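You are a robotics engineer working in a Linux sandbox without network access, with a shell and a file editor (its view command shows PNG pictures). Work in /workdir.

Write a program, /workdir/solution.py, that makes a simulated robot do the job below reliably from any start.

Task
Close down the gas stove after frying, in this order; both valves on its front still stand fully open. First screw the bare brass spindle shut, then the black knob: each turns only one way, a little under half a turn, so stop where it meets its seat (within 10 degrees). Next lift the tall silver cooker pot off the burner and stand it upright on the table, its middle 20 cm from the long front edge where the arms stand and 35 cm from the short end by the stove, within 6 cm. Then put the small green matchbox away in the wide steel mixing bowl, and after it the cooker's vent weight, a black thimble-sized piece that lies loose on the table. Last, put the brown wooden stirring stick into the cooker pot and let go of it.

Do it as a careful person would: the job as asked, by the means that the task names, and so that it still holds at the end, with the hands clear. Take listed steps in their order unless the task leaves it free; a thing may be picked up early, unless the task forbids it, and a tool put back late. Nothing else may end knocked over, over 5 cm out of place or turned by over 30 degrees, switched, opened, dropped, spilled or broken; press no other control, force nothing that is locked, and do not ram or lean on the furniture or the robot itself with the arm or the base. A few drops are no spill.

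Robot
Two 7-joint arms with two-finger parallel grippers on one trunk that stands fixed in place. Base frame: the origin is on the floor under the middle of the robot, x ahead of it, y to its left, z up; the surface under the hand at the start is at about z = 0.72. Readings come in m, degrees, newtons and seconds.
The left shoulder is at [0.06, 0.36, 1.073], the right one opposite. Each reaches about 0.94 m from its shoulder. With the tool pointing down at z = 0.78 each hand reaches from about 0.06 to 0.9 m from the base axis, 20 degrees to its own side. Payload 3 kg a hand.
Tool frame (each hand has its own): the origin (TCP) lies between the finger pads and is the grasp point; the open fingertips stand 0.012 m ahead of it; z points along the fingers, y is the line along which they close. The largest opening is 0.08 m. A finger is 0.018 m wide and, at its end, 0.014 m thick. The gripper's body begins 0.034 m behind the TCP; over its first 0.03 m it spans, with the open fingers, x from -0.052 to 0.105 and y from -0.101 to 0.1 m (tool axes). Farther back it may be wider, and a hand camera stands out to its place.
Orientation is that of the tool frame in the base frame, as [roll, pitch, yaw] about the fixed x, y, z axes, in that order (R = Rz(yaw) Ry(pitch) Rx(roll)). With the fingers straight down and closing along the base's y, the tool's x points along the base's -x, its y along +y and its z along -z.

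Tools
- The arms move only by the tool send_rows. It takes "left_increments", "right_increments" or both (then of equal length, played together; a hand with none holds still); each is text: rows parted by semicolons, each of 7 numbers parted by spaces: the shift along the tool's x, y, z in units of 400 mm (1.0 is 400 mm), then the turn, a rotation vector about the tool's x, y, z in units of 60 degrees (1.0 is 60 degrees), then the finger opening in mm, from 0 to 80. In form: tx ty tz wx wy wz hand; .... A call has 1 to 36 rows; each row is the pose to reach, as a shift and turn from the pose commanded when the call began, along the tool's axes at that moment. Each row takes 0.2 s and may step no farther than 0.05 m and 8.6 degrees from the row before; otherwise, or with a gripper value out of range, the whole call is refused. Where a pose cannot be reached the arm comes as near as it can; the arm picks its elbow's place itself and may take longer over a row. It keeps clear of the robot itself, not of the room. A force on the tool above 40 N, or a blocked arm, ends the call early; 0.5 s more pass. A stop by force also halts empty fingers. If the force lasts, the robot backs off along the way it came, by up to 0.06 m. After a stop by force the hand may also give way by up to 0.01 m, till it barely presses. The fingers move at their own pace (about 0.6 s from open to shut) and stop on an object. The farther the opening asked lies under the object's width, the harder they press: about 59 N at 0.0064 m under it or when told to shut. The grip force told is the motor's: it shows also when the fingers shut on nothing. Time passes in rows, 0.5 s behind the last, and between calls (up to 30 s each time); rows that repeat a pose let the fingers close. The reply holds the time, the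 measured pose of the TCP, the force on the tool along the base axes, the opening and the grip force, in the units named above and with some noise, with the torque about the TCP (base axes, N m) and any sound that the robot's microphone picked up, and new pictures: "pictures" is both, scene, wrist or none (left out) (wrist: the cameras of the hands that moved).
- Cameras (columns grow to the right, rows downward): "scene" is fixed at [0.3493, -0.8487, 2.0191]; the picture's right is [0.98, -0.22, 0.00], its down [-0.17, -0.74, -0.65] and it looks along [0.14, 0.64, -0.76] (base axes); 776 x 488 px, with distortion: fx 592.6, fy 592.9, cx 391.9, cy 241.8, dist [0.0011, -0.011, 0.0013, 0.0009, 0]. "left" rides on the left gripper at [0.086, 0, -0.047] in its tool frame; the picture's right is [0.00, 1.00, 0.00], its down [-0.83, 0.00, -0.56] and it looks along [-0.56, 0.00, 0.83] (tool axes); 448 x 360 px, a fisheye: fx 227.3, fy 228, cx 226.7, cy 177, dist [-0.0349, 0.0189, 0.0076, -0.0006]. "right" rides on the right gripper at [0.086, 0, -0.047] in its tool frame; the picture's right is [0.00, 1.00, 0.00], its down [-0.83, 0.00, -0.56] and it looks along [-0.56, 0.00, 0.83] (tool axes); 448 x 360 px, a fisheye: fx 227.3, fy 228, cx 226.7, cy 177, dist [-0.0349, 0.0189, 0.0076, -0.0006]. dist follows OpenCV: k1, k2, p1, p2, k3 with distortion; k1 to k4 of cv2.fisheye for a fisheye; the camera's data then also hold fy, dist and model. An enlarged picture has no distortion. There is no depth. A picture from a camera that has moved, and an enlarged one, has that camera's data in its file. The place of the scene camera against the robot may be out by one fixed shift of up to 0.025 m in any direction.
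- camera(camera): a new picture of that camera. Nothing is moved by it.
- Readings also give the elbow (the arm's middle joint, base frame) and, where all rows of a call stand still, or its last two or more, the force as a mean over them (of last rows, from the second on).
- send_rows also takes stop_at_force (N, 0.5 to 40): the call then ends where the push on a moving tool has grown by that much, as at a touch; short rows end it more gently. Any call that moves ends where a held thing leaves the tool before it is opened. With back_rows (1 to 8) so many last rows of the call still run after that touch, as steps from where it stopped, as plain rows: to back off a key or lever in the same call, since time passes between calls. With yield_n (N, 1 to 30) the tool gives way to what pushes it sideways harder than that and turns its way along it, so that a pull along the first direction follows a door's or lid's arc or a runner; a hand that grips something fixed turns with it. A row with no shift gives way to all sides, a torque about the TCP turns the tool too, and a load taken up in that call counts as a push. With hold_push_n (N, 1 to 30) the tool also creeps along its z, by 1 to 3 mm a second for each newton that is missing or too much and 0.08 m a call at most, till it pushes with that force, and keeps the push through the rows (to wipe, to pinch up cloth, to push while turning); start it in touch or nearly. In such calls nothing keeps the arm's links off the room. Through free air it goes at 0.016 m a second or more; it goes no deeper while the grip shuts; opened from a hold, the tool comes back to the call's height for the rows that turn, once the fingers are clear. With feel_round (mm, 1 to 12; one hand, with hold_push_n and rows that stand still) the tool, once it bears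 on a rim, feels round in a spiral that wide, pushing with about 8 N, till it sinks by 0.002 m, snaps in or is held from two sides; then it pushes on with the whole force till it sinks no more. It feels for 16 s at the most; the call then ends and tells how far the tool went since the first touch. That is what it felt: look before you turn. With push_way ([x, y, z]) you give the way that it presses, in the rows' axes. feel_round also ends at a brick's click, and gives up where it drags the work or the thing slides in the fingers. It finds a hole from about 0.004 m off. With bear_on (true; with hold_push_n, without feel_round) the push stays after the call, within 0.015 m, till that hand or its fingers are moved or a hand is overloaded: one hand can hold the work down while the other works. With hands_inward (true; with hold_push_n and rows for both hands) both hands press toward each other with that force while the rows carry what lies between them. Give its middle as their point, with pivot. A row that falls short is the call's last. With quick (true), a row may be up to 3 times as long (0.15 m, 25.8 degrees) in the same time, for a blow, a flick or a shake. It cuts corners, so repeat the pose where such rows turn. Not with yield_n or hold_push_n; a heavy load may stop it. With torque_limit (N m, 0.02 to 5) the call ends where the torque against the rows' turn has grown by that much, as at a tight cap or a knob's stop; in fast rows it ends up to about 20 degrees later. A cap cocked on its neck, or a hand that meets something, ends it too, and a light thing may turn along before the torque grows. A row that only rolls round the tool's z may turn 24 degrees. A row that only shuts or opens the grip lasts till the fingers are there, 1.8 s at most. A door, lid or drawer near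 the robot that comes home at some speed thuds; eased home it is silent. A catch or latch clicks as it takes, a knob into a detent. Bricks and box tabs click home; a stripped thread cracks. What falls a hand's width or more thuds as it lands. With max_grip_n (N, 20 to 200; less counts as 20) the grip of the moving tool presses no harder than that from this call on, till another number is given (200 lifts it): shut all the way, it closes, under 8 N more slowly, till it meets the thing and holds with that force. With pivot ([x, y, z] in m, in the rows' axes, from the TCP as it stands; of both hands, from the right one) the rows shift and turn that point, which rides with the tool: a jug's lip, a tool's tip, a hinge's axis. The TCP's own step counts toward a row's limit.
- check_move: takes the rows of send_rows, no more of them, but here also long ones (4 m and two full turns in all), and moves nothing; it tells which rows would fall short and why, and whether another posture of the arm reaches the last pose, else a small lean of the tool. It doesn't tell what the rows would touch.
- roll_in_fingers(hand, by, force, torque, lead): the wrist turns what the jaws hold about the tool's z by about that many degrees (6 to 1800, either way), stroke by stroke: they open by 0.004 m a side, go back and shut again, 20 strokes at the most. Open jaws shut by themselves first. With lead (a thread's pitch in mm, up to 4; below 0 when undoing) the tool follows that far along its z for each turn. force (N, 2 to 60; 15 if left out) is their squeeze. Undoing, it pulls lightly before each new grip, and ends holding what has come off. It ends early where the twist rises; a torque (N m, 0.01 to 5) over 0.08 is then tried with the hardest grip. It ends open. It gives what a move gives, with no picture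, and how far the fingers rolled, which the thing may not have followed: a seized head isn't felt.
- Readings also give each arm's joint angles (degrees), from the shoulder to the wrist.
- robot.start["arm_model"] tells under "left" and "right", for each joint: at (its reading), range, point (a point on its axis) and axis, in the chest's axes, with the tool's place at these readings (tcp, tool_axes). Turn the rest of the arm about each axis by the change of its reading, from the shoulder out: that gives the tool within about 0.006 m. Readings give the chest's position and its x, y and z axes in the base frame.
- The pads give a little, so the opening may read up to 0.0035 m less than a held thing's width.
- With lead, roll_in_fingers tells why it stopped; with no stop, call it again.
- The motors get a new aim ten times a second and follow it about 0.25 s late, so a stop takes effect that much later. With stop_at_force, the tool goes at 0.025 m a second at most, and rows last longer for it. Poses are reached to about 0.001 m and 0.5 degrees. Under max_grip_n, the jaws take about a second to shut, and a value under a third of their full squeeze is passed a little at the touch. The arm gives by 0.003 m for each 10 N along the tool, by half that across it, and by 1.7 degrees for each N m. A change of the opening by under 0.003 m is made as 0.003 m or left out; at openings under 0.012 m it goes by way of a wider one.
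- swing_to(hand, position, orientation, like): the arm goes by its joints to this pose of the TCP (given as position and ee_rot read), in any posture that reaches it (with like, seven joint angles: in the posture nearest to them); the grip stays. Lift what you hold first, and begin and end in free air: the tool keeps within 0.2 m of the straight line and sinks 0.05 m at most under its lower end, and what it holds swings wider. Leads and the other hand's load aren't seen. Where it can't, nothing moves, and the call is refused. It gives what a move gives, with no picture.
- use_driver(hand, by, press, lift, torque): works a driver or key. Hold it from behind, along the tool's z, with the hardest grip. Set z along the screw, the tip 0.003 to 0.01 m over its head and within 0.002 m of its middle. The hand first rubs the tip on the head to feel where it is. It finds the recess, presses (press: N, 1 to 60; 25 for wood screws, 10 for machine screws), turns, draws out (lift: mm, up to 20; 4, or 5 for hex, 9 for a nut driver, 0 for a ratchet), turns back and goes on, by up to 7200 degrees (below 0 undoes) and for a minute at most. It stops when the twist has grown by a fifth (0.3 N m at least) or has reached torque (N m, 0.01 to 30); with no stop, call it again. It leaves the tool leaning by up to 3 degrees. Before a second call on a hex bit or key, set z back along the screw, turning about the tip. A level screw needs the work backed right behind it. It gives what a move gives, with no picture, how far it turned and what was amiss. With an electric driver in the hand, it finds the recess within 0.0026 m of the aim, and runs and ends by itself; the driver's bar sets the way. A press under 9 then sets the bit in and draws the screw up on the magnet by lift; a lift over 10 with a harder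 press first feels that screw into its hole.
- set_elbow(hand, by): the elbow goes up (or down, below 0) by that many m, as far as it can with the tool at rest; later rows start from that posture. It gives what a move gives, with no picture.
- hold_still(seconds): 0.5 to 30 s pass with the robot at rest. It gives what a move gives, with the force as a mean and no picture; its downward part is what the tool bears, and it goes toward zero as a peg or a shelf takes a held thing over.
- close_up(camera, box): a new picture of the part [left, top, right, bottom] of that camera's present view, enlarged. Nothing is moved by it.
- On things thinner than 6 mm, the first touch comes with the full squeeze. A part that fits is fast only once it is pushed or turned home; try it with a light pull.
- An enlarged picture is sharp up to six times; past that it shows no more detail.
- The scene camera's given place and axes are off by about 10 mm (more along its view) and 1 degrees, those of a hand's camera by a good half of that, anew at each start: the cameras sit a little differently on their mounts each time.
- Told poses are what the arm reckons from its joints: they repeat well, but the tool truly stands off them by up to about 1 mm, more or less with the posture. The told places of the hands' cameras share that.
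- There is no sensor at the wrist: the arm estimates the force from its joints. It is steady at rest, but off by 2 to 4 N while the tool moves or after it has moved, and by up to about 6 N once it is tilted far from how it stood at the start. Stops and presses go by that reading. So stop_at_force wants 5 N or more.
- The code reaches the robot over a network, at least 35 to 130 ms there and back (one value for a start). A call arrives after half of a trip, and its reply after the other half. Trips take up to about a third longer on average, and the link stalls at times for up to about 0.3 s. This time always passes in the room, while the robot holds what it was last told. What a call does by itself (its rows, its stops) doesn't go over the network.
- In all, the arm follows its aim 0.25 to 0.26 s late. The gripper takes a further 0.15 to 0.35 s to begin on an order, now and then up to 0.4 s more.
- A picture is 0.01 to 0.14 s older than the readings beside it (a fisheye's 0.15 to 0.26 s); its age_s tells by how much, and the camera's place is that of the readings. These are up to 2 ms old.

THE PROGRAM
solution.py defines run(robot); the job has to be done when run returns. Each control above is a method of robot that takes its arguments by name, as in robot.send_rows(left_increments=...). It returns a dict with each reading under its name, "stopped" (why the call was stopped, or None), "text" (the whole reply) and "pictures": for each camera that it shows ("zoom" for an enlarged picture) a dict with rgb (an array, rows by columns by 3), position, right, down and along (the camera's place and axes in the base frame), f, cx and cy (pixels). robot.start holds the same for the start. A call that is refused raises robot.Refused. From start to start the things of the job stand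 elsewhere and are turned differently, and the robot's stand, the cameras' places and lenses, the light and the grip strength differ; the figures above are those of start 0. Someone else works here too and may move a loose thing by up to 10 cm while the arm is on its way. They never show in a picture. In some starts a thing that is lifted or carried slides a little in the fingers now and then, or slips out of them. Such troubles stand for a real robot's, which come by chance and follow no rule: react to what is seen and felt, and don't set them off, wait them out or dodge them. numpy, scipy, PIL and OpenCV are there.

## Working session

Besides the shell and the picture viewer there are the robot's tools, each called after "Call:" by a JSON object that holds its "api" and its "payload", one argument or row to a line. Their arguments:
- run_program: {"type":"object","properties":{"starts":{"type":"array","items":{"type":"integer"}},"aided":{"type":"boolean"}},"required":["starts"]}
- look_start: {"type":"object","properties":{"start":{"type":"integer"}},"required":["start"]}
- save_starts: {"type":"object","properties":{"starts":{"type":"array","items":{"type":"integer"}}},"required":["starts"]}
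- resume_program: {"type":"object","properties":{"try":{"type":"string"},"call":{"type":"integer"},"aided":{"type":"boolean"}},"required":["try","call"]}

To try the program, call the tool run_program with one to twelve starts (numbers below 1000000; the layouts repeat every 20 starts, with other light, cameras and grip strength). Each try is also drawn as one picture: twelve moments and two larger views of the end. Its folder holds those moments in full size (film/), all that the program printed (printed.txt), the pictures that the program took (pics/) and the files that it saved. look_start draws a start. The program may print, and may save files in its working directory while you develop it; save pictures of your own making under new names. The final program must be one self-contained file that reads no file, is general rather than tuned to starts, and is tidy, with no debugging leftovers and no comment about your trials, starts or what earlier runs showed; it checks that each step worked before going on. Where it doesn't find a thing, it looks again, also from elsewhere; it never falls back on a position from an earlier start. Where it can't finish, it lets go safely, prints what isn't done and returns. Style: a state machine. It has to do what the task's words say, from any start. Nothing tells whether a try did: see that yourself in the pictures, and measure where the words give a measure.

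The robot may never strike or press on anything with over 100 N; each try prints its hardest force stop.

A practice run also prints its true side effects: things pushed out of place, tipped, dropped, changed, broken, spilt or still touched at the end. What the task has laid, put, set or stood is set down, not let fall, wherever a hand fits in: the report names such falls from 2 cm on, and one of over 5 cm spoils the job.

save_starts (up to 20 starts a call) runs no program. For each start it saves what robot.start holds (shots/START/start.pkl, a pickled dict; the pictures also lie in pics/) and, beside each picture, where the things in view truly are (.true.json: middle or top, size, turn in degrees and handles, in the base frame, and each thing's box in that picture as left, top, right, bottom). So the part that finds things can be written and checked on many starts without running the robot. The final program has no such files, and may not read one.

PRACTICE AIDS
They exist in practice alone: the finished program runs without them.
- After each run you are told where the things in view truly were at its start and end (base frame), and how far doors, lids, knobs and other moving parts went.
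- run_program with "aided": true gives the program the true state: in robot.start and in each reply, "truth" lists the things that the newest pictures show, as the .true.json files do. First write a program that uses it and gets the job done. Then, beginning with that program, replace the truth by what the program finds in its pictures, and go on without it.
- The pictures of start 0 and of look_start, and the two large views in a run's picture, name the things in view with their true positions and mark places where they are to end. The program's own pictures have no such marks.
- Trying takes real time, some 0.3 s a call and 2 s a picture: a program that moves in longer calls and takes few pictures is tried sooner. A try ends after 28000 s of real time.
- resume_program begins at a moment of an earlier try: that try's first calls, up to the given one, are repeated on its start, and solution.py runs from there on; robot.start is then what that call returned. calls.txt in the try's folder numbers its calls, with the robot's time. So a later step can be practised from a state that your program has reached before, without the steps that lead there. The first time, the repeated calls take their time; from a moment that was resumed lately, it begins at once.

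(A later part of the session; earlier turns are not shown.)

View /workdir/shots/0/pics/000_scene.png

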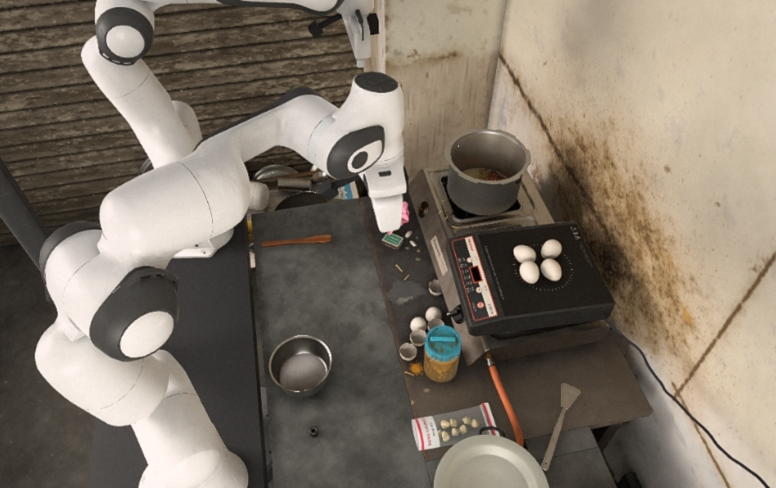

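```bash
cd /workdir; cat > summ.py <<'E'
import json,pickle,sys
for s in range(20):
    T={}
    for c in ['scene','right','left']:
        for t in json.load(open(f'shots/{s}/pics/000_{c}.true.json'))['things']:
            T.setdefault(t['name'],t)
    st=pickle.load(open(f'shots/{s}/start.pkl','rb'))
    print('---',s, 'L',st['left_position'],st['left_ee_rot'],'R',st['right_position'],st['right_ee_rot'], st['pictures']['scene']['position'])
    for n,t in T.items():
        if 'key' in n or n=='egg': continue
        print('   ',n,{k:v for k,v in t.items() if k not in('name','box','moves','tilt')})
E
python3 summ.py | cut -c1-220
```

```text
--- 0 L [0.5221, 0.4042, 1.2371] [-180.0, 0.0, -179.9] R [0.4794, -0.0771, 1.1949] [-180.0, 0.0, 179.9] [ 0.3493 -0.8487  2.0191]
    black gas knob {'centre': [0.661, -0.092, 0.795], 'handles': [[0.657, -0.092, 0.798]], 'axis': [-0.85, 0.0, 0.53], 'pivot': [0.671, -0.092, 0.788], 'now': 160.0, 'shut_open': [0.0, 160.0]}
    pressure cooker pot {'centre': [0.833, 0.253, 0.913], 'size': [0.22, 0.22, 0.135], 'yaw': -90.0, 'foot_top_z': [0.845, 0.98]}
    cooking table {'top': [0.535, -0.316, 0.72], 'size': [1.478, 0.704], 'yaw': -90.0}
    matchbox {'centre': [0.572, 0.228, 0.727], 'size': [0.05, 0.036, 0.015], 'yaw': -42.0, 'foot_top_z': [0.72, 0.735]}
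    steel mixing bowl {'centre': [0.272, -0.136, 0.751], 'size': [0.146, 0.146, 0.062], 'yaw': 73.0, 'foot_top_z': [0.72, 0.782]}
    cooker vent weight {'centre': [0.279, -0.287, 0.729], 'size': [0.019, 0.019, 0.018], 'yaw': 101.0, 'foot_top_z': [0.72, 0.738]}
    wooden stirring stick {'centre': [0.303, 0.286, 0.724], 'size': [0.2, 0.024, 0.009], 'yaw': 175.0, 'foot_top_z': [0.72, 0.729]}
    blue jar lid {'centre': [0.598, -0.189, 0.838], 'size': [0.081, 0.081, 0.028], 'yaw': -90.0, 'foot_top_z': [0.824, 0.853]}
--- 1 L [0.3452, 0.3024, 1.1327] [179.4, -1.6, 174.6] R [0.3453, -0.3031, 1.1317] [-179.3, -1.7, -174.7] [0.5518 0.8069 1.5754]
    brass gas spindle {'centre': [0.661, 0.272, 0.795], 'handles': [[0.657, 0.272, 0.798]], 'axis': [-0.85, 0.0, 0.53], 'pivot': [0.671, 0.272, 0.788], 'now': 160.0, 'shut_open': [0.0, 160.0]}
    black gas knob {'centre': [0.661, -0.092, 0.795], 'handles': [[0.657, -0.092, 0.798]], 'axis': [-0.85, 0.0, 0.53], 'pivot': [0.671, -0.092, 0.788], 'now': 160.0, 'shut_open': [0.0, 160.0]}
    pressure cooker pot {'centre': [0.833, 0.253, 0.913], 'size': [0.22, 0.22, 0.135], 'yaw': -90.0, 'foot_top_z': [0.845, 0.98]}
    cooking table {'top': [0.535, -0.316, 0.72], 'size': [1.478, 0.704], 'yaw': -90.0}
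    matchbox {'centre': [0.572, 0.228, 0.727], 'size': [0.05, 0.036, 0.015], 'yaw': -42.0, 'foot_top_z': [0.72, 0.735]}
    steel mixing bowl {'centre': [0.332, -0.146, 0.751], 'size': [0.146, 0.146, 0.062], 'yaw': 29.0, 'foot_top_z': [0.72, 0.782]}
    cooker vent weight {'centre': [0.407, -0.288, 0.729], 'size': [0.019, 0.019, 0.018], 'yaw': 47.0, 'foot_top_z': [0.72, 0.738]}
    wooden stirring stick {'centre': [0.248, 0.229, 0.724], 'size': [0.2, 0.024, 0.009], 'yaw': -34.0, 'foot_top_z': [0.72, 0.729]}
    blue jar lid {'centre': [0.598, -0.189, 0.838], 'size': [0.081, 0.081, 0.028], 'yaw': -90.0, 'foot_top_z': [0.824, 0.853]}
--- 2 L [0.4783, 0.3368, 1.2182] [-179.9, 0.1, -180.0] R [0.5143, -0.0964, 1.2321] [180.0, 0.0, -180.0] [ 0.6371 -0.6473  1.7091]
    brass gas spindle {'centre': [0.661, 0.322, 0.795], 'handles': [[0.657, 0.322, 0.798]], 'axis': [-0.85, 0.0, 0.53], 'pivot': [0.671, 0.322, 0.788], 'now': 160.0, 'shut_open': [0.0, 160.0]}
    black gas knob {'centre': [0.661, -0.042, 0.795], 'handles': [[0.657, -0.042, 0.798]], 'axis': [-0.85, 0.0, 0.53], 'pivot': [0.671, -0.042, 0.788], 'now': 160.0, 'shut_open': [0.0, 160.0]}
    pressure cooker pot {'centre': [0.833, 0.303, 0.913], 'size': [0.22, 0.22, 0.135], 'yaw': -90.0, 'foot_top_z': [0.845, 0.98]}
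    cooking table {'top': [0.535, -0.266, 0.72], 'size': [1.478, 0.704], 'yaw': -90.0}
    matchbox {'centre': [0.572, 0.278, 0.727], 'size': [0.05, 0.036, 0.015], 'yaw': -42.0, 'foot_top_z': [0.72, 0.735]}
    steel mixing bowl {'centre': [0.266, -0.156, 0.751], 'size': [0.146, 0.146, 0.062], 'yaw': -77.0, 'foot_top_z': [0.72, 0.782]}
    cooker vent weight {'centre': [0.352, -0.298, 0.729], 'size': [0.019, 0.019, 0.018], 'yaw': 17.0, 'foot_top_z': [0.72, 0.738]}
    wooden stirring stick {'centre': [0.353, 0.25, 0.724], 'size': [0.2, 0.024, 0.009], 'yaw': -8.0, 'foot_top_z': [0.72, 0.729]}
    blue jar lid {'centre': [0.598, -0.139, 0.838], 'size': [0.081, 0.081, 0.028], 'yaw': -90.0, 'foot_top_z': [0.824, 0.853]}
--- 3 L [0.5447, 0.3538, 1.2798] [180.0, 0.1, -180.0] R [0.5461, -0.2234, 1.2117] [180.0, 0.0, 180.0] [0.7431 0.6467 1.662 ]
    brass gas spindle {'centre': [0.661, 0.272, 0.795], 'handles': [[0.657, 0.272, 0.798]], 'axis': [-0.85, 0.0, 0.53], 'pivot': [0.671, 0.272, 0.788], 'now': 160.0, 'shut_open': [0.0, 160.0]}
    black gas knob {'centre': [0.661, -0.092, 0.795], 'handles': [[0.657, -0.092, 0.798]], 'axis': [-0.85, 0.0, 0.53], 'pivot': [0.671, -0.092, 0.788], 'now': 160.0, 'shut_open': [0.0, 160.0]}
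    pressure cooker pot {'centre': [0.833, 0.253, 0.913], 'size': [0.22, 0.22, 0.135], 'yaw': -90.0, 'foot_top_z': [0.845, 0.98]}
    cooking table {'top': [0.535, -0.316, 0.72], 'size': [1.478, 0.704], 'yaw': -90.0}
    matchbox {'centre': [0.572, 0.228, 0.727], 'size': [0.05, 0.036, 0.015], 'yaw': -42.0, 'foot_top_z': [0.72, 0.735]}
    steel mixing bowl {'centre': [0.342, -0.322, 0.751], 'size': [0.146, 0.146, 0.062], 'yaw': -109.0, 'foot_top_z': [0.72, 0.782]}
    cooker vent weight {'centre': [0.477, -0.345, 0.729], 'size': [0.019, 0.019, 0.018], 'yaw': -28.0, 'foot_top_z': [0.72, 0.738]}
    wooden stirring stick {'centre': [0.388, 0.252, 0.724], 'size': [0.2, 0.024, 0.009], 'yaw': 8.0, 'foot_top_z': [0.72, 0.729]}
    blue jar lid {'centre': [0.598, -0.189, 0.838], 'size': [0.081, 0.081, 0.028], 'yaw': -90.0, 'foot_top_z': [0.824, 0.853]}
    turmeric jar {'centre': [0.598, -0.189, 0.781], 'size': [0.085, 0.085, 0.122], 'yaw': -90.0, 'foot_top_z': [0.72, 0.842]}
--- 4 L [0.554, 0.391, 1.1937] [180.0, 0.0, 180.0] R [0.6178, -0.23, 1.2228] [-180.0, 0.0, 180.0] [ 0.3879 -1.1227  1.8623]
    black gas knob {'centre': [0.711, -0.092, 0.795], 'handles': [[0.707, -0.092, 0.798]], 'axis': [-0.85, 0.0, 0.53], 'pivot': [0.721, -0.092, 0.788], 'now': 160.0, 'shut_open': [0.0, 160.0]}
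    pressure cooker pot {'centre': [0.883, 0.253, 0.913], 'size': [0.22, 0.22, 0.135], 'yaw': -90.0, 'foot_top_z': [0.845, 0.98]}
    cooking table {'top': [0.585, -0.316, 0.72], 'size': [1.478, 0.704], 'yaw': -90.0}
    matchbox {'centre': [0.622, 0.228, 0.727], 'size': [0.05, 0.036, 0.015], 'yaw': -42.0, 'foot_top_z': [0.72, 0.735]}
    steel mixing bowl {'centre': [0.374, -0.16, 0.751], 'size': [0.146, 0.146, 0.062], 'yaw': 131.0, 'foot_top_z': [0.72, 0.782]}
    cooker vent weight {'centre': [0.479, -0.481, 0.729], 'size': [0.019, 0.019, 0.018], 'yaw': -130.0, 'foot_top_z': [0.72, 0.738]}
    wooden stirring stick {'centre': [0.377, 0.35, 0.724], 'size': [0.2, 0.024, 0.009], 'yaw': 49.0, 'foot_top_z': [0.72, 0.729]}
    blue jar lid {'centre': [0.648, -0.189, 0.838], 'size': [0.081, 0.081, 0.028], 'yaw': -90.0, 'foot_top_z': [0.824, 0.853]}
--- 5 L [0.4136, 0.3575, 1.285] [-180.0, -0.1, -179.9] R [0.4848, -0.0151, 1.2853] [-179.9, 0.0, 179.9] [ 0.4496 -0.9719  1.8985]
    brass gas spindle {'centre': [0.661, 0.322, 0.795], 'handles': [[0.657, 0.322, 0.798]], 'axis': [-0.85, 0.0, 0.53], 'pivot': [0.671, 0.322, 0.788], 'now': 160.0, 'shut_open': [0.0, 160.0]}
    black gas knob {'centre': [0.661, -0.042, 0.795], 'handles': [[0.657, -0.042, 0.798]], 'axis': [-0.85, 0.0, 0.53], 'pivot': [0.671, -0.042, 0.788], 'now': 160.0, 'shut_open': [0.0, 160.0]}
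    pressure cooker pot {'centre': [0.833, 0.303, 0.913], 'size': [0.22, 0.22, 0.135], 'yaw': -90.0, 'foot_top_z': [0.845, 0.98]}
    cooking table {'top': [0.535, -0.266, 0.72], 'size': [1.478, 0.704], 'yaw': -90.0}
    matchbox {'centre': [0.572, 0.278, 0.727], 'size': [0.05, 0.036, 0.015], 'yaw': -42.0, 'foot_top_z': [0.72, 0.735]}
    steel mixing bowl {'centre': [0.384, -0.086, 0.751], 'size': [0.146, 0.146, 0.062], 'yaw': -21.0, 'foot_top_z': [0.72, 0.782]}
    cooker vent weight {'centre': [0.207, -0.218, 0.729], 'size': [0.019, 0.019, 0.018], 'yaw': 91.0, 'foot_top_z': [0.72, 0.738]}
    wooden stirring stick {'centre': [0.283, 0.35, 0.724], 'size': [0.2, 0.024, 0.009], 'yaw': 7.0, 'foot_top_z': [0.72, 0.729]}
--- 6 L [0.5154, 0.3896, 1.2795] [-180.0, 0.0, 180.0] R [0.4714, -0.1137, 1.2249] [-180.0, 0.0, 179.9] [ 0.6089 -0.9007  1.9087]
    brass gas spindle {'centre': [0.661, 0.272, 0.795], 'handles': [[0.657, 0.272, 0.798]], 'axis': [-0.85, 0.0, 0.53], 'pivot': [0.671, 0.272, 0.788], 'now': 160.0, 'shut_open': [0.0, 160.0]}
    black gas knob {'centre': [0.661, -0.092, 0.795], 'handles': [[0.657, -0.092, 0.798]], 'axis': [-0.85, 0.0, 0.53], 'pivot': [0.671, -0.092, 0.788], 'now': 160.0, 'shut_open': [0.0, 160.0]}
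    pressure cooker pot {'centre': [0.833, 0.253, 0.913], 'size': [0.22, 0.22, 0.135], 'yaw': -90.0, 'foot_top_z': [0.845, 0.98]}
    cooking table {'top': [0.535, -0.316, 0.72], 'size': [1.478, 0.704], 'yaw': -90.0}
    matchbox {'centre': [0.572, 0.228, 0.727], 'size': [0.05, 0.036, 0.015], 'yaw': -42.0, 'foot_top_z': [0.72, 0.735]}
    steel mixing bowl {'centre': [0.26, -0.195, 0.751], 'size': [0.146, 0.146, 0.062], 'yaw': 1.0, 'foot_top_z': [0.72, 0.782]}
    cooker vent weight {'centre': [0.398, -0.281, 0.729], 'size': [0.019, 0.019, 0.018], 'yaw': 27.0, 'foot_top_z': [0.72, 0.738]}
    wooden stirring stick {'centre': [0.479, 0.405, 0.724], 'size': [0.2, 0.024, 0.009], 'yaw': 175.0, 'foot_top_z': [0.72, 0.729]}
    blue jar lid {'centre': [0.598, -0.189, 0.838], 'size': [0.081, 0.081, 0.028], 'yaw': -90.0, 'foot_top_z': [0.824, 0.853]}
--- 7 L [0.5564, 0.3136, 1.2196] [-180.0, 0.0, -180.0] R [0.5437, -0.1397, 1.274] [179.9, -0.1, -179.9] [ 0.6781 -0.9996  2.0012]
    brass gas spindle {'centre': [0.761, 0.272, 0.795], 'handles': [[0.757, 0.272, 0.798]], 'axis': [-0.85, 0.0, 0.53], 'pivot': [0.771, 0.272, 0.788], 'now': 160.0, 'shut_open': [0.0, 160.0]}
    black gas knob {'centre': [0.761, -0.092, 0.795], 'handles': [[0.757, -0.092, 0.798]], 'axis': [-0.85, 0.0, 0.53], 'pivot': [0.771, -0.092, 0.788], 'now': 160.0, 'shut_open': [0.0, 160.0]}
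    pressure cooker pot {'centre': [0.933, 0.253, 0.913], 'size': [0.22, 0.22, 0.135], 'yaw': -90.0, 'foot_top_z': [0.845, 0.98]}
    cooking table {'top': [0.635, -0.316, 0.72], 'size': [1.478, 0.704], 'yaw': -90.0}
    matchbox {'centre': [0.672, 0.228, 0.727], 'size': [0.05, 0.036, 0.015], 'yaw': -42.0, 'foot_top_z': [0.72, 0.735]}
    steel mixing bowl {'centre': [0.479, -0.133, 0.751], 'size': [0.146, 0.146, 0.062], 'yaw': -166.0, 'foot_top_z': [0.72, 0.782]}
    cooker vent weight {'centre': [0.336, -0.401, 0.729], 'size': [0.019, 0.019, 0.018], 'yaw': 74.0, 'foot_top_z': [0.72, 0.738]}
    wooden stirring stick {'centre': [0.375, 0.404, 0.724], 'size': [0.2, 0.024, 0.009], 'yaw': 169.0, 'foot_top_z': [0.72, 0.729]}
--- 8 L [0.4277, 0.3972, 1.2813] [180.0, 0.0, 179.9] R [0.4846, -0.014, 1.2051] [-180.0, 0.0, 180.0] [0.6513 0.8768 2.1686]
    brass gas spindle {'centre': [0.761, 0.372, 0.795], 'handles': [[0.757, 0.372, 0.798]], 'axis': [-0.85, 0.0, 0.53], 'pivot': [0.771, 0.372, 0.788], 'now': 160.0, 'shut_open': [0.0, 160.0]}
    black gas knob {'centre': [0.761, 0.008, 0.795], 'handles': [[0.757, 0.008, 0.798]], 'axis': [-0.85, 0.0, 0.53], 'pivot': [0.771, 0.008, 0.788], 'now': 160.0, 'shut_open': [0.0, 160.0]}
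    pressure cooker pot {'centre': [0.933, 0.353, 0.913], 'size': [0.22, 0.22, 0.135], 'yaw': -90.0, 'foot_top_z': [0.845, 0.98]}
    cooking table {'top': [0.635, -0.216, 0.72], 'size': [1.478, 0.704], 'yaw': -90.0}
    matchbox {'centre': [0.672, 0.328, 0.727], 'size': [0.05, 0.036, 0.015], 'yaw': -42.0, 'foot_top_z': [0.72, 0.735]}
    steel mixing bowl {'centre': [0.349, -0.121, 0.751], 'size': [0.146, 0.146, 0.062], 'yaw': -8.0, 'foot_top_z': [0.72, 0.782]}
    cooker vent weight {'centre': [0.288, -0.287, 0.729], 'size': [0.019, 0.019, 0.018], 'yaw': -108.0, 'foot_top_z': [0.72, 0.738]}
    wooden stirring stick {'centre': [0.523, 0.441, 0.724], 'size': [0.2, 0.024, 0.009], 'yaw': 19.0, 'foot_top_z': [0.72, 0.729]}
    blue jar lid {'centre': [0.698, -0.089, 0.838], 'size': [0.081, 0.081, 0.028], 'yaw': -90.0, 'foot_top_z': [0.824, 0.853]}
--- 9 L [0.5287, 0.3464, 1.2871] [-180.0, 0.0, -180.0] R [0.6542, -0.1281, 1.2] [180.0, 0.0, 180.0] [ 0.3666 -1.1557  1.7315]
    black gas knob {'centre': [0.711, -0.042, 0.795], 'handles': [[0.707, -0.042, 0.798]], 'axis': [-0.85, 0.0, 0.53], 'pivot': [0.721, -0.042, 0.788], 'now': 160.0, 'shut_open': [0.0, 160.0]}
    pressure cooker pot {'centre': [0.883, 0.303, 0.913], 'size': [0.22, 0.22, 0.135], 'yaw': -90.0, 'foot_top_z': [0.845, 0.98]}
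    cooking table {'top': [0.585, -0.266, 0.72], 'size': [1.478, 0.704], 'yaw': -90.0}
    matchbox {'centre': [0.622, 0.278, 0.727], 'size': [0.05, 0.036, 0.015], 'yaw': -42.0, 'foot_top_z': [0.72, 0.735]}
    steel mixing bowl {'centre': [0.339, -0.097, 0.751], 'size': [0.146, 0.146, 0.062], 'yaw': -177.0, 'foot_top_z': [0.72, 0.782]}
    cooker vent weight {'centre': [0.436, -0.419, 0.729], 'size': [0.019, 0.019, 0.018], 'yaw': 45.0, 'foot_top_z': [0.72, 0.738]}
    wooden stirring stick {'centre': [0.343, 0.299, 0.724], 'size': [0.2, 0.024, 0.009], 'yaw': -158.0, 'foot_top_z': [0.72, 0.729]}
    blue jar lid {'centre': [0.648, -0.139, 0.838], 'size': [0.081, 0.081, 0.028], 'yaw': -90.0, 'foot_top_z': [0.824, 0.853]}
    induction cooktop {'centre': [0.883, -0.023, 0.872], 'size': [0.262, 0.335, 0.07], 'yaw': -94.0, 'foot_top_z': [0.837, 0.907]}
    turmeric jar {'centre': [0.648, -0.139, 0.781], 'size': [0.085, 0.085, 0.122], 'yaw': -90.0, 'foot_top_z': [0.72, 0.842]}
--- 10 L [0.4126, 0.3174, 1.2597] [180.0, 0.1, 179.9] R [0.4773, -0.0859, 1.2232] [-180.0, 0.1, 180.0] [ 0.6044 -0.6197  1.6199]
    brass gas spindle {'centre': [0.661, 0.322, 0.795], 'handles': [[0.657, 0.322, 0.798]], 'axis': [-0.85, 0.0, 0.53], 'pivot': [0.671, 0.322, 0.788], 'now': 160.0, 'shut_open': [0.0, 160.0]}
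    black gas knob {'centre': [0.661, -0.042, 0.795], 'handles': [[0.657, -0.042, 0.798]], 'axis': [-0.85, 0.0, 0.53], 'pivot': [0.671, -0.042, 0.788], 'now': 160.0, 'shut_open': [0.0, 160.0]}
    pressure cooker pot {'centre': [0.833, 0.303, 0.913], 'size': [0.22, 0.22, 0.135], 'yaw': -90.0, 'foot_top_z': [0.845, 0.98]}
    cooking table {'top': [0.535, -0.266, 0.72], 'size': [1.478, 0.704], 'yaw': -90.0}
    matchbox {'centre': [0.572, 0.278, 0.727], 'size': [0.05, 0.036, 0.015], 'yaw': -42.0, 'foot_top_z': [0.72, 0.735]}
    steel mixing bowl {'centre': [0.255, -0.089, 0.751], 'size': [0.146, 0.146, 0.062], 'yaw': 25.0, 'foot_top_z': [0.72, 0.782]}
    cooker vent weight {'centre': [0.509, -0.2, 0.729], 'size': [0.019, 0.019, 0.018], 'yaw': 41.0, 'foot_top_z': [0.72, 0.738]}
    wooden stirring stick {'centre': [0.388, 0.427, 0.724], 'size': [0.2, 0.024, 0.009], 'yaw': -161.0, 'foot_top_z': [0.72, 0.729]}
    blue jar lid {'centre': [0.598, -0.139, 0.838], 'size': [0.081, 0.081, 0.028], 'yaw': -90.0, 'foot_top_z': [0.824, 0.853]}
--- 11 L [0.5905, 0.3163, 1.2274] [-180.0, 0.0, -180.0] R [0.5883, -0.1504, 1.2013] [-180.0, 0.0, 179.9] [ 0.4971 -0.8587  1.5141]
    black gas knob {'centre': [0.711, -0.092, 0.795], 'handles': [[0.707, -0.092, 0.798]], 'axis': [-0.85, 0.0, 0.53], 'pivot': [0.721, -0.092, 0.788], 'now': 160.0, 'shut_open': [0.0, 160.0]}
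    pressure cooker pot {'centre': [0.883, 0.253, 0.913], 'size': [0.22, 0.22, 0.135], 'yaw': -90.0, 'foot_top_z': [0.845, 0.98]}
    cooking table {'top': [0.585, -0.316, 0.72], 'size': [1.478, 0.704], 'yaw': -90.0}
    matchbox {'centre': [0.622, 0.228, 0.727], 'size': [0.05, 0.036, 0.015], 'yaw': -42.0, 'foot_top_z': [0.72, 0.735]}
    steel mixing bowl {'centre': [0.337, -0.162, 0.751], 'size': [0.146, 0.146, 0.062], 'yaw': -178.0, 'foot_top_z': [0.72, 0.782]}
    cooker vent weight {'centre': [0.296, -0.315, 0.729], 'size': [0.019, 0.019, 0.018], 'yaw': 159.0, 'foot_top_z': [0.72, 0.738]}
    wooden stirring stick {'centre': [0.374, 0.159, 0.724], 'size': [0.2, 0.024, 0.009], 'yaw': -102.0, 'foot_top_z': [0.72, 0.729]}
    blue jar lid {'centre': [0.648, -0.189, 0.838], 'size': [0.081, 0.081, 0.028], 'yaw': -90.0, 'foot_top_z': [0.824, 0.853]}
    turmeric jar {'centre': [0.648, -0.189, 0.781], 'size': [0.085, 0.085, 0.122], 'yaw': -90.0, 'foot_top_z': [0.72, 0.842]}
    induction cooktop {'centre': [0.882, -0.073, 0.872], 'size': [0.262, 0.335, 0.07], 'yaw': -94.0, 'foot_top_z': [0.837, 0.907]}
--- 12 L [0.5852, 0.3667, 1.234] [180.0, 0.0, -180.0] R [0.4703, -0.1165, 1.2884] [180.0, 0.0, 179.9] [ 0.6202 -0.7024  1.4603]
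    brass gas spindle {'centre': [0.661, 0.322, 0.795], 'handles': [[0.657, 0.322, 0.798]], 'axis': [-0.85, 0.0, 0.53], 'pivot': [0.671, 0.322, 0.788], 'now': 160.0, 'shut_open': [0.0, 160.0]}
    black gas knob {'centre': [0.661, -0.042, 0.795], 'handles': [[0.657, -0.042, 0.798]], 'axis': [-0.85, 0.0, 0.53], 'pivot': [0.671, -0.042, 0.788], 'now': 160.0, 'shut_open': [0.0, 160.0]}
    pressure cooker pot {'centre': [0.833, 0.303, 0.913], 'size': [0.22, 0.22, 0.135], 'yaw': -90.0, 'foot_top_z': [0.845, 0.98]}
    cooking table {'top': [0.535, -0.266, 0.72], 'size': [1.478, 0.704], 'yaw': -90.0}
    matchbox {'centre': [0.572, 0.278, 0.727], 'size': [0.05, 0.036, 0.015], 'yaw': -42.0, 'foot_top_z': [0.72, 0.735]}
    steel mixing bowl {'centre': [0.358, -0.136, 0.751], 'size': [0.146, 0.146, 0.062], 'yaw': -15.0, 'foot_top_z': [0.72, 0.782]}
    cooker vent weight {'centre': [0.473, -0.098, 0.729], 'size': [0.019, 0.019, 0.018], 'yaw': -93.0, 'foot_top_z': [0.72, 0.738]}
    wooden stirring stick {'centre': [0.376, 0.267, 0.724], 'size': [0.2, 0.024, 0.009], 'yaw': -62.0, 'foot_top_z': [0.72, 0.729]}
--- 13 L [0.4738, 0.3896, 1.2499] [180.0, -0.2, 179.9] R [0.4821, -0.0567, 1.2851] [180.0, 0.0, -180.0] [0.7043 0.6808 1.7745]
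    brass gas spindle {'centre': [0.711, 0.322, 0.795], 'handles': [[0.707, 0.322, 0.798]], 'axis': [-0.85, 0.0, 0.53], 'pivot': [0.721, 0.322, 0.788], 'now': 160.0, 'shut_open': [0.0, 160.0]}
    black gas knob {'centre': [0.711, -0.042, 0.795], 'handles': [[0.707, -0.042, 0.798]], 'axis': [-0.85, 0.0, 0.53], 'pivot': [0.721, -0.042, 0.788], 'now': 160.0, 'shut_open': [0.0, 160.0]}
    pressure cooker pot {'centre': [0.883, 0.303, 0.913], 'size': [0.22, 0.22, 0.135], 'yaw': -90.0, 'foot_top_z': [0.845, 0.98]}
    cooking table {'top': [0.585, -0.266, 0.72], 'size': [1.478, 0.704], 'yaw': -90.0}
    matchbox {'centre': [0.622, 0.278, 0.727], 'size': [0.05, 0.036, 0.015], 'yaw': -42.0, 'foot_top_z': [0.72, 0.735]}
    steel mixing bowl {'centre': [0.384, -0.082, 0.751], 'size': [0.146, 0.146, 0.062], 'yaw': 6.0, 'foot_top_z': [0.72, 0.782]}
    cooker vent weight {'centre': [0.307, -0.284, 0.729], 'size': [0.019, 0.019, 0.018], 'yaw': -48.0, 'foot_top_z': [0.72, 0.738]}
    wooden stirring stick {'centre': [0.346, 0.259, 0.724], 'size': [0.2, 0.024, 0.009], 'yaw': -91.0, 'foot_top_z': [0.72, 0.729]}
--- 14 L [0.5501, 0.3879, 1.2195] [-180.0, 0.0, -180.0] R [0.6119, -0.1071, 1.2424] [-180.0, 0.0, 180.0] [ 0.5033 -1.3961  2.0408]
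    black gas knob {'centre': [0.711, -0.042, 0.795], 'handles': [[0.707, -0.042, 0.798]], 'axis': [-0.85, 0.0, 0.53], 'pivot': [0.721, -0.042, 0.788], 'now': 160.0, 'shut_open': [0.0, 160.0]}
    pressure cooker pot {'centre': [0.883, 0.303, 0.913], 'size': [0.22, 0.22, 0.135], 'yaw': -90.0, 'foot_top_z': [0.845, 0.98]}
    cooking table {'top': [0.585, -0.266, 0.72], 'size': [1.478, 0.704], 'yaw': -90.0}
    matchbox {'centre': [0.622, 0.278, 0.727], 'size': [0.05, 0.036, 0.015], 'yaw': -42.0, 'foot_top_z': [0.72, 0.735]}
    steel mixing bowl {'centre': [0.314, -0.119, 0.751], 'size': [0.146, 0.146, 0.062], 'yaw': -10.0, 'foot_top_z': [0.72, 0.782]}
    cooker vent weight {'centre': [0.504, -0.349, 0.729], 'size': [0.019, 0.019, 0.018], 'yaw': -6.0, 'foot_top_z': [0.72, 0.738]}
    wooden stirring stick {'centre': [0.334, 0.302, 0.724], 'size': [0.2, 0.024, 0.009], 'yaw': -154.0, 'foot_top_z': [0.72, 0.729]}
    blue jar lid {'centre': [0.648, -0.139, 0.838], 'size': [0.081, 0.081, 0.028], 'yaw': -90.0, 'foot_top_z': [0.824, 0.853]}
--- 15 L [0.5885, 0.2997, 1.1912] [-180.0, 0.0, 180.0] R [0.4569, -0.1639, 1.2916] [180.0, 0.0, -180.0] [0.3482 0.7604 1.5581]
    brass gas spindle {'centre': [0.711, 0.272, 0.795], 'handles': [[0.707, 0.272, 0.798]], 'axis': [-0.85, 0.0, 0.53], 'pivot': [0.721, 0.272, 0.788], 'now': 160.0, 'shut_open': [0.0, 160.0]}
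    black gas knob {'centre': [0.711, -0.092, 0.795], 'handles': [[0.707, -0.092, 0.798]], 'axis': [-0.85, 0.0, 0.53], 'pivot': [0.721, -0.092, 0.788], 'now': 160.0, 'shut_open': [0.0, 160.0]}
    pressure cooker pot {'centre': [0.883, 0.253, 0.913], 'size': [0.22, 0.22, 0.135], 'yaw': -90.0, 'foot_top_z': [0.845, 0.98]}
    cooking table {'top': [0.585, -0.316, 0.72], 'size': [1.478, 0.704], 'yaw': -90.0}
    matchbox {'centre': [0.622, 0.228, 0.727], 'size': [0.05, 0.036, 0.015], 'yaw': -42.0, 'foot_top_z': [0.72, 0.735]}
    steel mixing bowl {'centre': [0.358, -0.168, 0.751], 'size': [0.146, 0.146, 0.062], 'yaw': -151.0, 'foot_top_z': [0.72, 0.782]}
    cooker vent weight {'centre': [0.408, -0.397, 0.729], 'size': [0.019, 0.019, 0.018], 'yaw': -101.0, 'foot_top_z': [0.72, 0.738]}
    wooden stirring stick {'centre': [0.428, 0.198, 0.724], 'size': [0.2, 0.024, 0.009], 'yaw': -66.0, 'foot_top_z': [0.72, 0.729]}
    spent match {'centre': [0.756, 0.221, 0.826], 'size': [0.025, 0.002, 0.002], 'yaw': 47.0, 'foot_top_z': [0.824, 0.827]}
--- 16 L [0.5888, 0.2394, 1.1967] [180.0, 0.0, -180.0] R [0.5061, -0.1447, 1.2467] [-180.0, 0.1, 180.0] [ 0.0644 -0.7803  1.4893]
    black gas knob {'centre': [0.661, -0.142, 0.795], 'handles': [[0.657, -0.142, 0.798]], 'axis': [-0.85, 0.0, 0.53], 'pivot': [0.671, -0.142, 0.788], 'now': 160.0, 'shut_open': [0.0, 160.0]}
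    pressure cooker pot {'centre': [0.833, 0.203, 0.913], 'size': [0.22, 0.22, 0.135], 'yaw': -90.0, 'foot_top_z': [0.845, 0.98]}
    cooking table {'top': [0.535, -0.366, 0.72], 'size': [1.478, 0.704], 'yaw': -90.0}
    matchbox {'centre': [0.572, 0.178, 0.727], 'size': [0.05, 0.036, 0.015], 'yaw': -42.0, 'foot_top_z': [0.72, 0.735]}
    steel mixing bowl {'centre': [0.361, -0.202, 0.751], 'size': [0.146, 0.146, 0.062], 'yaw': -116.0, 'foot_top_z': [0.72, 0.782]}
    cooker vent weight {'centre': [0.44, -0.511, 0.729], 'size': [0.019, 0.019, 0.018], 'yaw': 106.0, 'foot_top_z': [0.72, 0.738]}
    wooden stirring stick {'centre': [0.377, 0.125, 0.724], 'size': [0.2, 0.024, 0.009], 'yaw': -111.0, 'foot_top_z': [0.72, 0.729]}
    blue jar lid {'centre': [0.598, -0.239, 0.838], 'size': [0.081, 0.081, 0.028], 'yaw': -90.0, 'foot_top_z': [0.824, 0.853]}
--- 17 L [0.4674, 0.3898, 1.2005] [-180.0, 0.0, 180.0] R [0.6319, -0.0857, 1.2183] [180.0, 0.0, 180.0] [ 0.5377 -0.9256  1.8214]
    brass gas spindle {'centre': [0.711, 0.322, 0.795], 'handles': [[0.707, 0.322, 0.798]], 'axis': [-0.85, 0.0, 0.53], 'pivot': [0.721, 0.322, 0.788], 'now': 160.0, 'shut_open': [0.0, 160.0]}
    black gas knob {'centre': [0.711, -0.042, 0.795], 'handles': [[0.707, -0.042, 0.798]], 'axis': [-0.85, 0.0, 0.53], 'pivot': [0.721, -0.042, 0.788], 'now': 160.0, 'shut_open': [0.0, 160.0]}
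    pressure cooker pot {'centre': [0.883, 0.303, 0.913], 'size': [0.22, 0.22, 0.135], 'yaw': -90.0, 'foot_top_z': [0.845, 0.98]}
    cooking table {'top': [0.585, -0.266, 0.72], 'size': [1.478, 0.704], 'yaw': -90.0}
    matchbox {'centre': [0.622, 0.278, 0.727], 'size': [0.05, 0.036, 0.015], 'yaw': -42.0, 'foot_top_z': [0.72, 0.735]}
    steel mixing bowl {'centre': [0.43, -0.11, 0.751], 'size': [0.146, 0.146, 0.062], 'yaw': -90.0, 'foot_top_z': [0.72, 0.782]}
    cooker vent weight {'centre': [0.441, -0.215, 0.729], 'size': [0.019, 0.019, 0.018], 'yaw': 46.0, 'foot_top_z': [0.72, 0.738]}
    wooden stirring stick {'centre': [0.369, 0.226, 0.724], 'size': [0.2, 0.024, 0.009], 'yaw': 148.0, 'foot_top_z': [0.72, 0.729]}
    blue jar lid {'centre': [0.648, -0.139, 0.838], 'size': [0.081, 0.081, 0.028], 'yaw': -90.0, 'foot_top_z': [0.824, 0.853]}
    induction cooktop {'centre': [0.883, -0.023, 0.872], 'size': [0.262, 0.335, 0.07], 'yaw': -94.0, 'foot_top_z': [0.837, 0.907]}
--- 18 L [0.5429, 0.3373, 1.2916] [180.0, 0.0, -180.0] R [0.5206, -0.1825, 1.204] [-180.0, 0.0, -180.0] [0.3036 0.719  1.5181]
    brass gas spindle {'centre': [0.661, 0.272, 0.795], 'handles': [[0.657, 0.272, 0.798]], 'axis': [-0.85, 0.0, 0.53], 'pivot': [0.671, 0.272, 0.788], 'now': 160.0, 'shut_open': [0.0, 160.0]}
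    black gas knob {'centre': [0.661, -0.092, 0.795], 'handles': [[0.657, -0.092, 0.798]], 'axis': [-0.85, 0.0, 0.53], 'pivot': [0.671, -0.092, 0.788], 'now': 160.0, 'shut_open': [0.0, 160.0]}
    pressure cooker pot {'centre': [0.833, 0.253, 0.913], 'size': [0.22, 0.22, 0.135], 'yaw': -90.0, 'foot_top_z': [0.845, 0.98]}
    cooking table {'top': [0.535, -0.316, 0.72], 'size': [1.478, 0.704], 'yaw': -90.0}
    matchbox {'centre': [0.572, 0.228, 0.727], 'size': [0.05, 0.036, 0.015], 'yaw': -42.0, 'foot_top_z': [0.72, 0.735]}
    steel mixing bowl {'centre': [0.28, -0.371, 0.751], 'size': [0.146, 0.146, 0.062], 'yaw': 90.0, 'foot_top_z': [0.72, 0.782]}
    cooker vent weight {'centre': [0.469, -0.473, 0.729], 'size': [0.019, 0.019, 0.018], 'yaw': 102.0, 'foot_top_z': [0.72, 0.738]}
    wooden stirring stick {'centre': [0.452, 0.157, 0.724], 'size': [0.2, 0.024, 0.009], 'yaw': -94.0, 'foot_top_z': [0.72, 0.729]}
    blue jar lid {'centre': [0.598, -0.189, 0.838], 'size': [0.081, 0.081, 0.028], 'yaw': -90.0, 'foot_top_z': [0.824, 0.853]}
    turmeric jar {'centre': [0.598, -0.189, 0.781], 'size': [0.085, 0.085, 0.122], 'yaw': -90.0, 'foot_top_z': [0.72, 0.842]}
--- 19 L [0.5109, 0.2845, 1.2927] [180.0, 0.0, 179.9] R [0.5556, -0.1263, 1.2862] [180.0, 0.0, 180.0] [ 0.6031 -0.6677  1.8106]
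    black gas knob {'centre': [0.711, -0.092, 0.795], 'handles': [[0.707, -0.092, 0.798]], 'axis': [-0.85, 0.0, 0.53], 'pivot': [0.721, -0.092, 0.788], 'now': 160.0, 'shut_open': [0.0, 160.0]}
    pressure cooker pot {'centre': [0.883, 0.253, 0.913], 'size': [0.22, 0.22, 0.135], 'yaw': -90.0, 'foot_top_z': [0.845, 0.98]}
    cooking table {'top': [0.585, -0.316, 0.72], 'size': [1.478, 0.704], 'yaw': -90.0}
    matchbox {'centre': [0.622, 0.228, 0.727], 'size': [0.05, 0.036, 0.015], 'yaw': -42.0, 'foot_top_z': [0.72, 0.735]}
    steel mixing bowl {'centre': [0.364, -0.157, 0.751], 'size': [0.146, 0.146, 0.062], 'yaw': -170.0, 'foot_top_z': [0.72, 0.782]}
    cooker vent weight {'centre': [0.437, -0.466, 0.729], 'size': [0.019, 0.019, 0.018], 'yaw': 128.0, 'foot_top_z': [0.72, 0.738]}
    wooden stirring stick {'centre': [0.463, 0.253, 0.724], 'size': [0.2, 0.024, 0.009], 'yaw': -34.0, 'foot_top_z': [0.72, 0.729]}
```

```bash
cd /workdir; mkdir -p v; python3 -c "
import cv2,numpy as np
for k in range(0,20,4):
    ims=[cv2.imread(f'shots/{s}/pics/000_scene.png') for s in range(k,k+4)]
    cv2.imwrite(f'v/m{k}.png',np.vstack([np.hstack(ims[:2]),np.hstack(ims[2:])]))
"
```

```text
(no output)
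```

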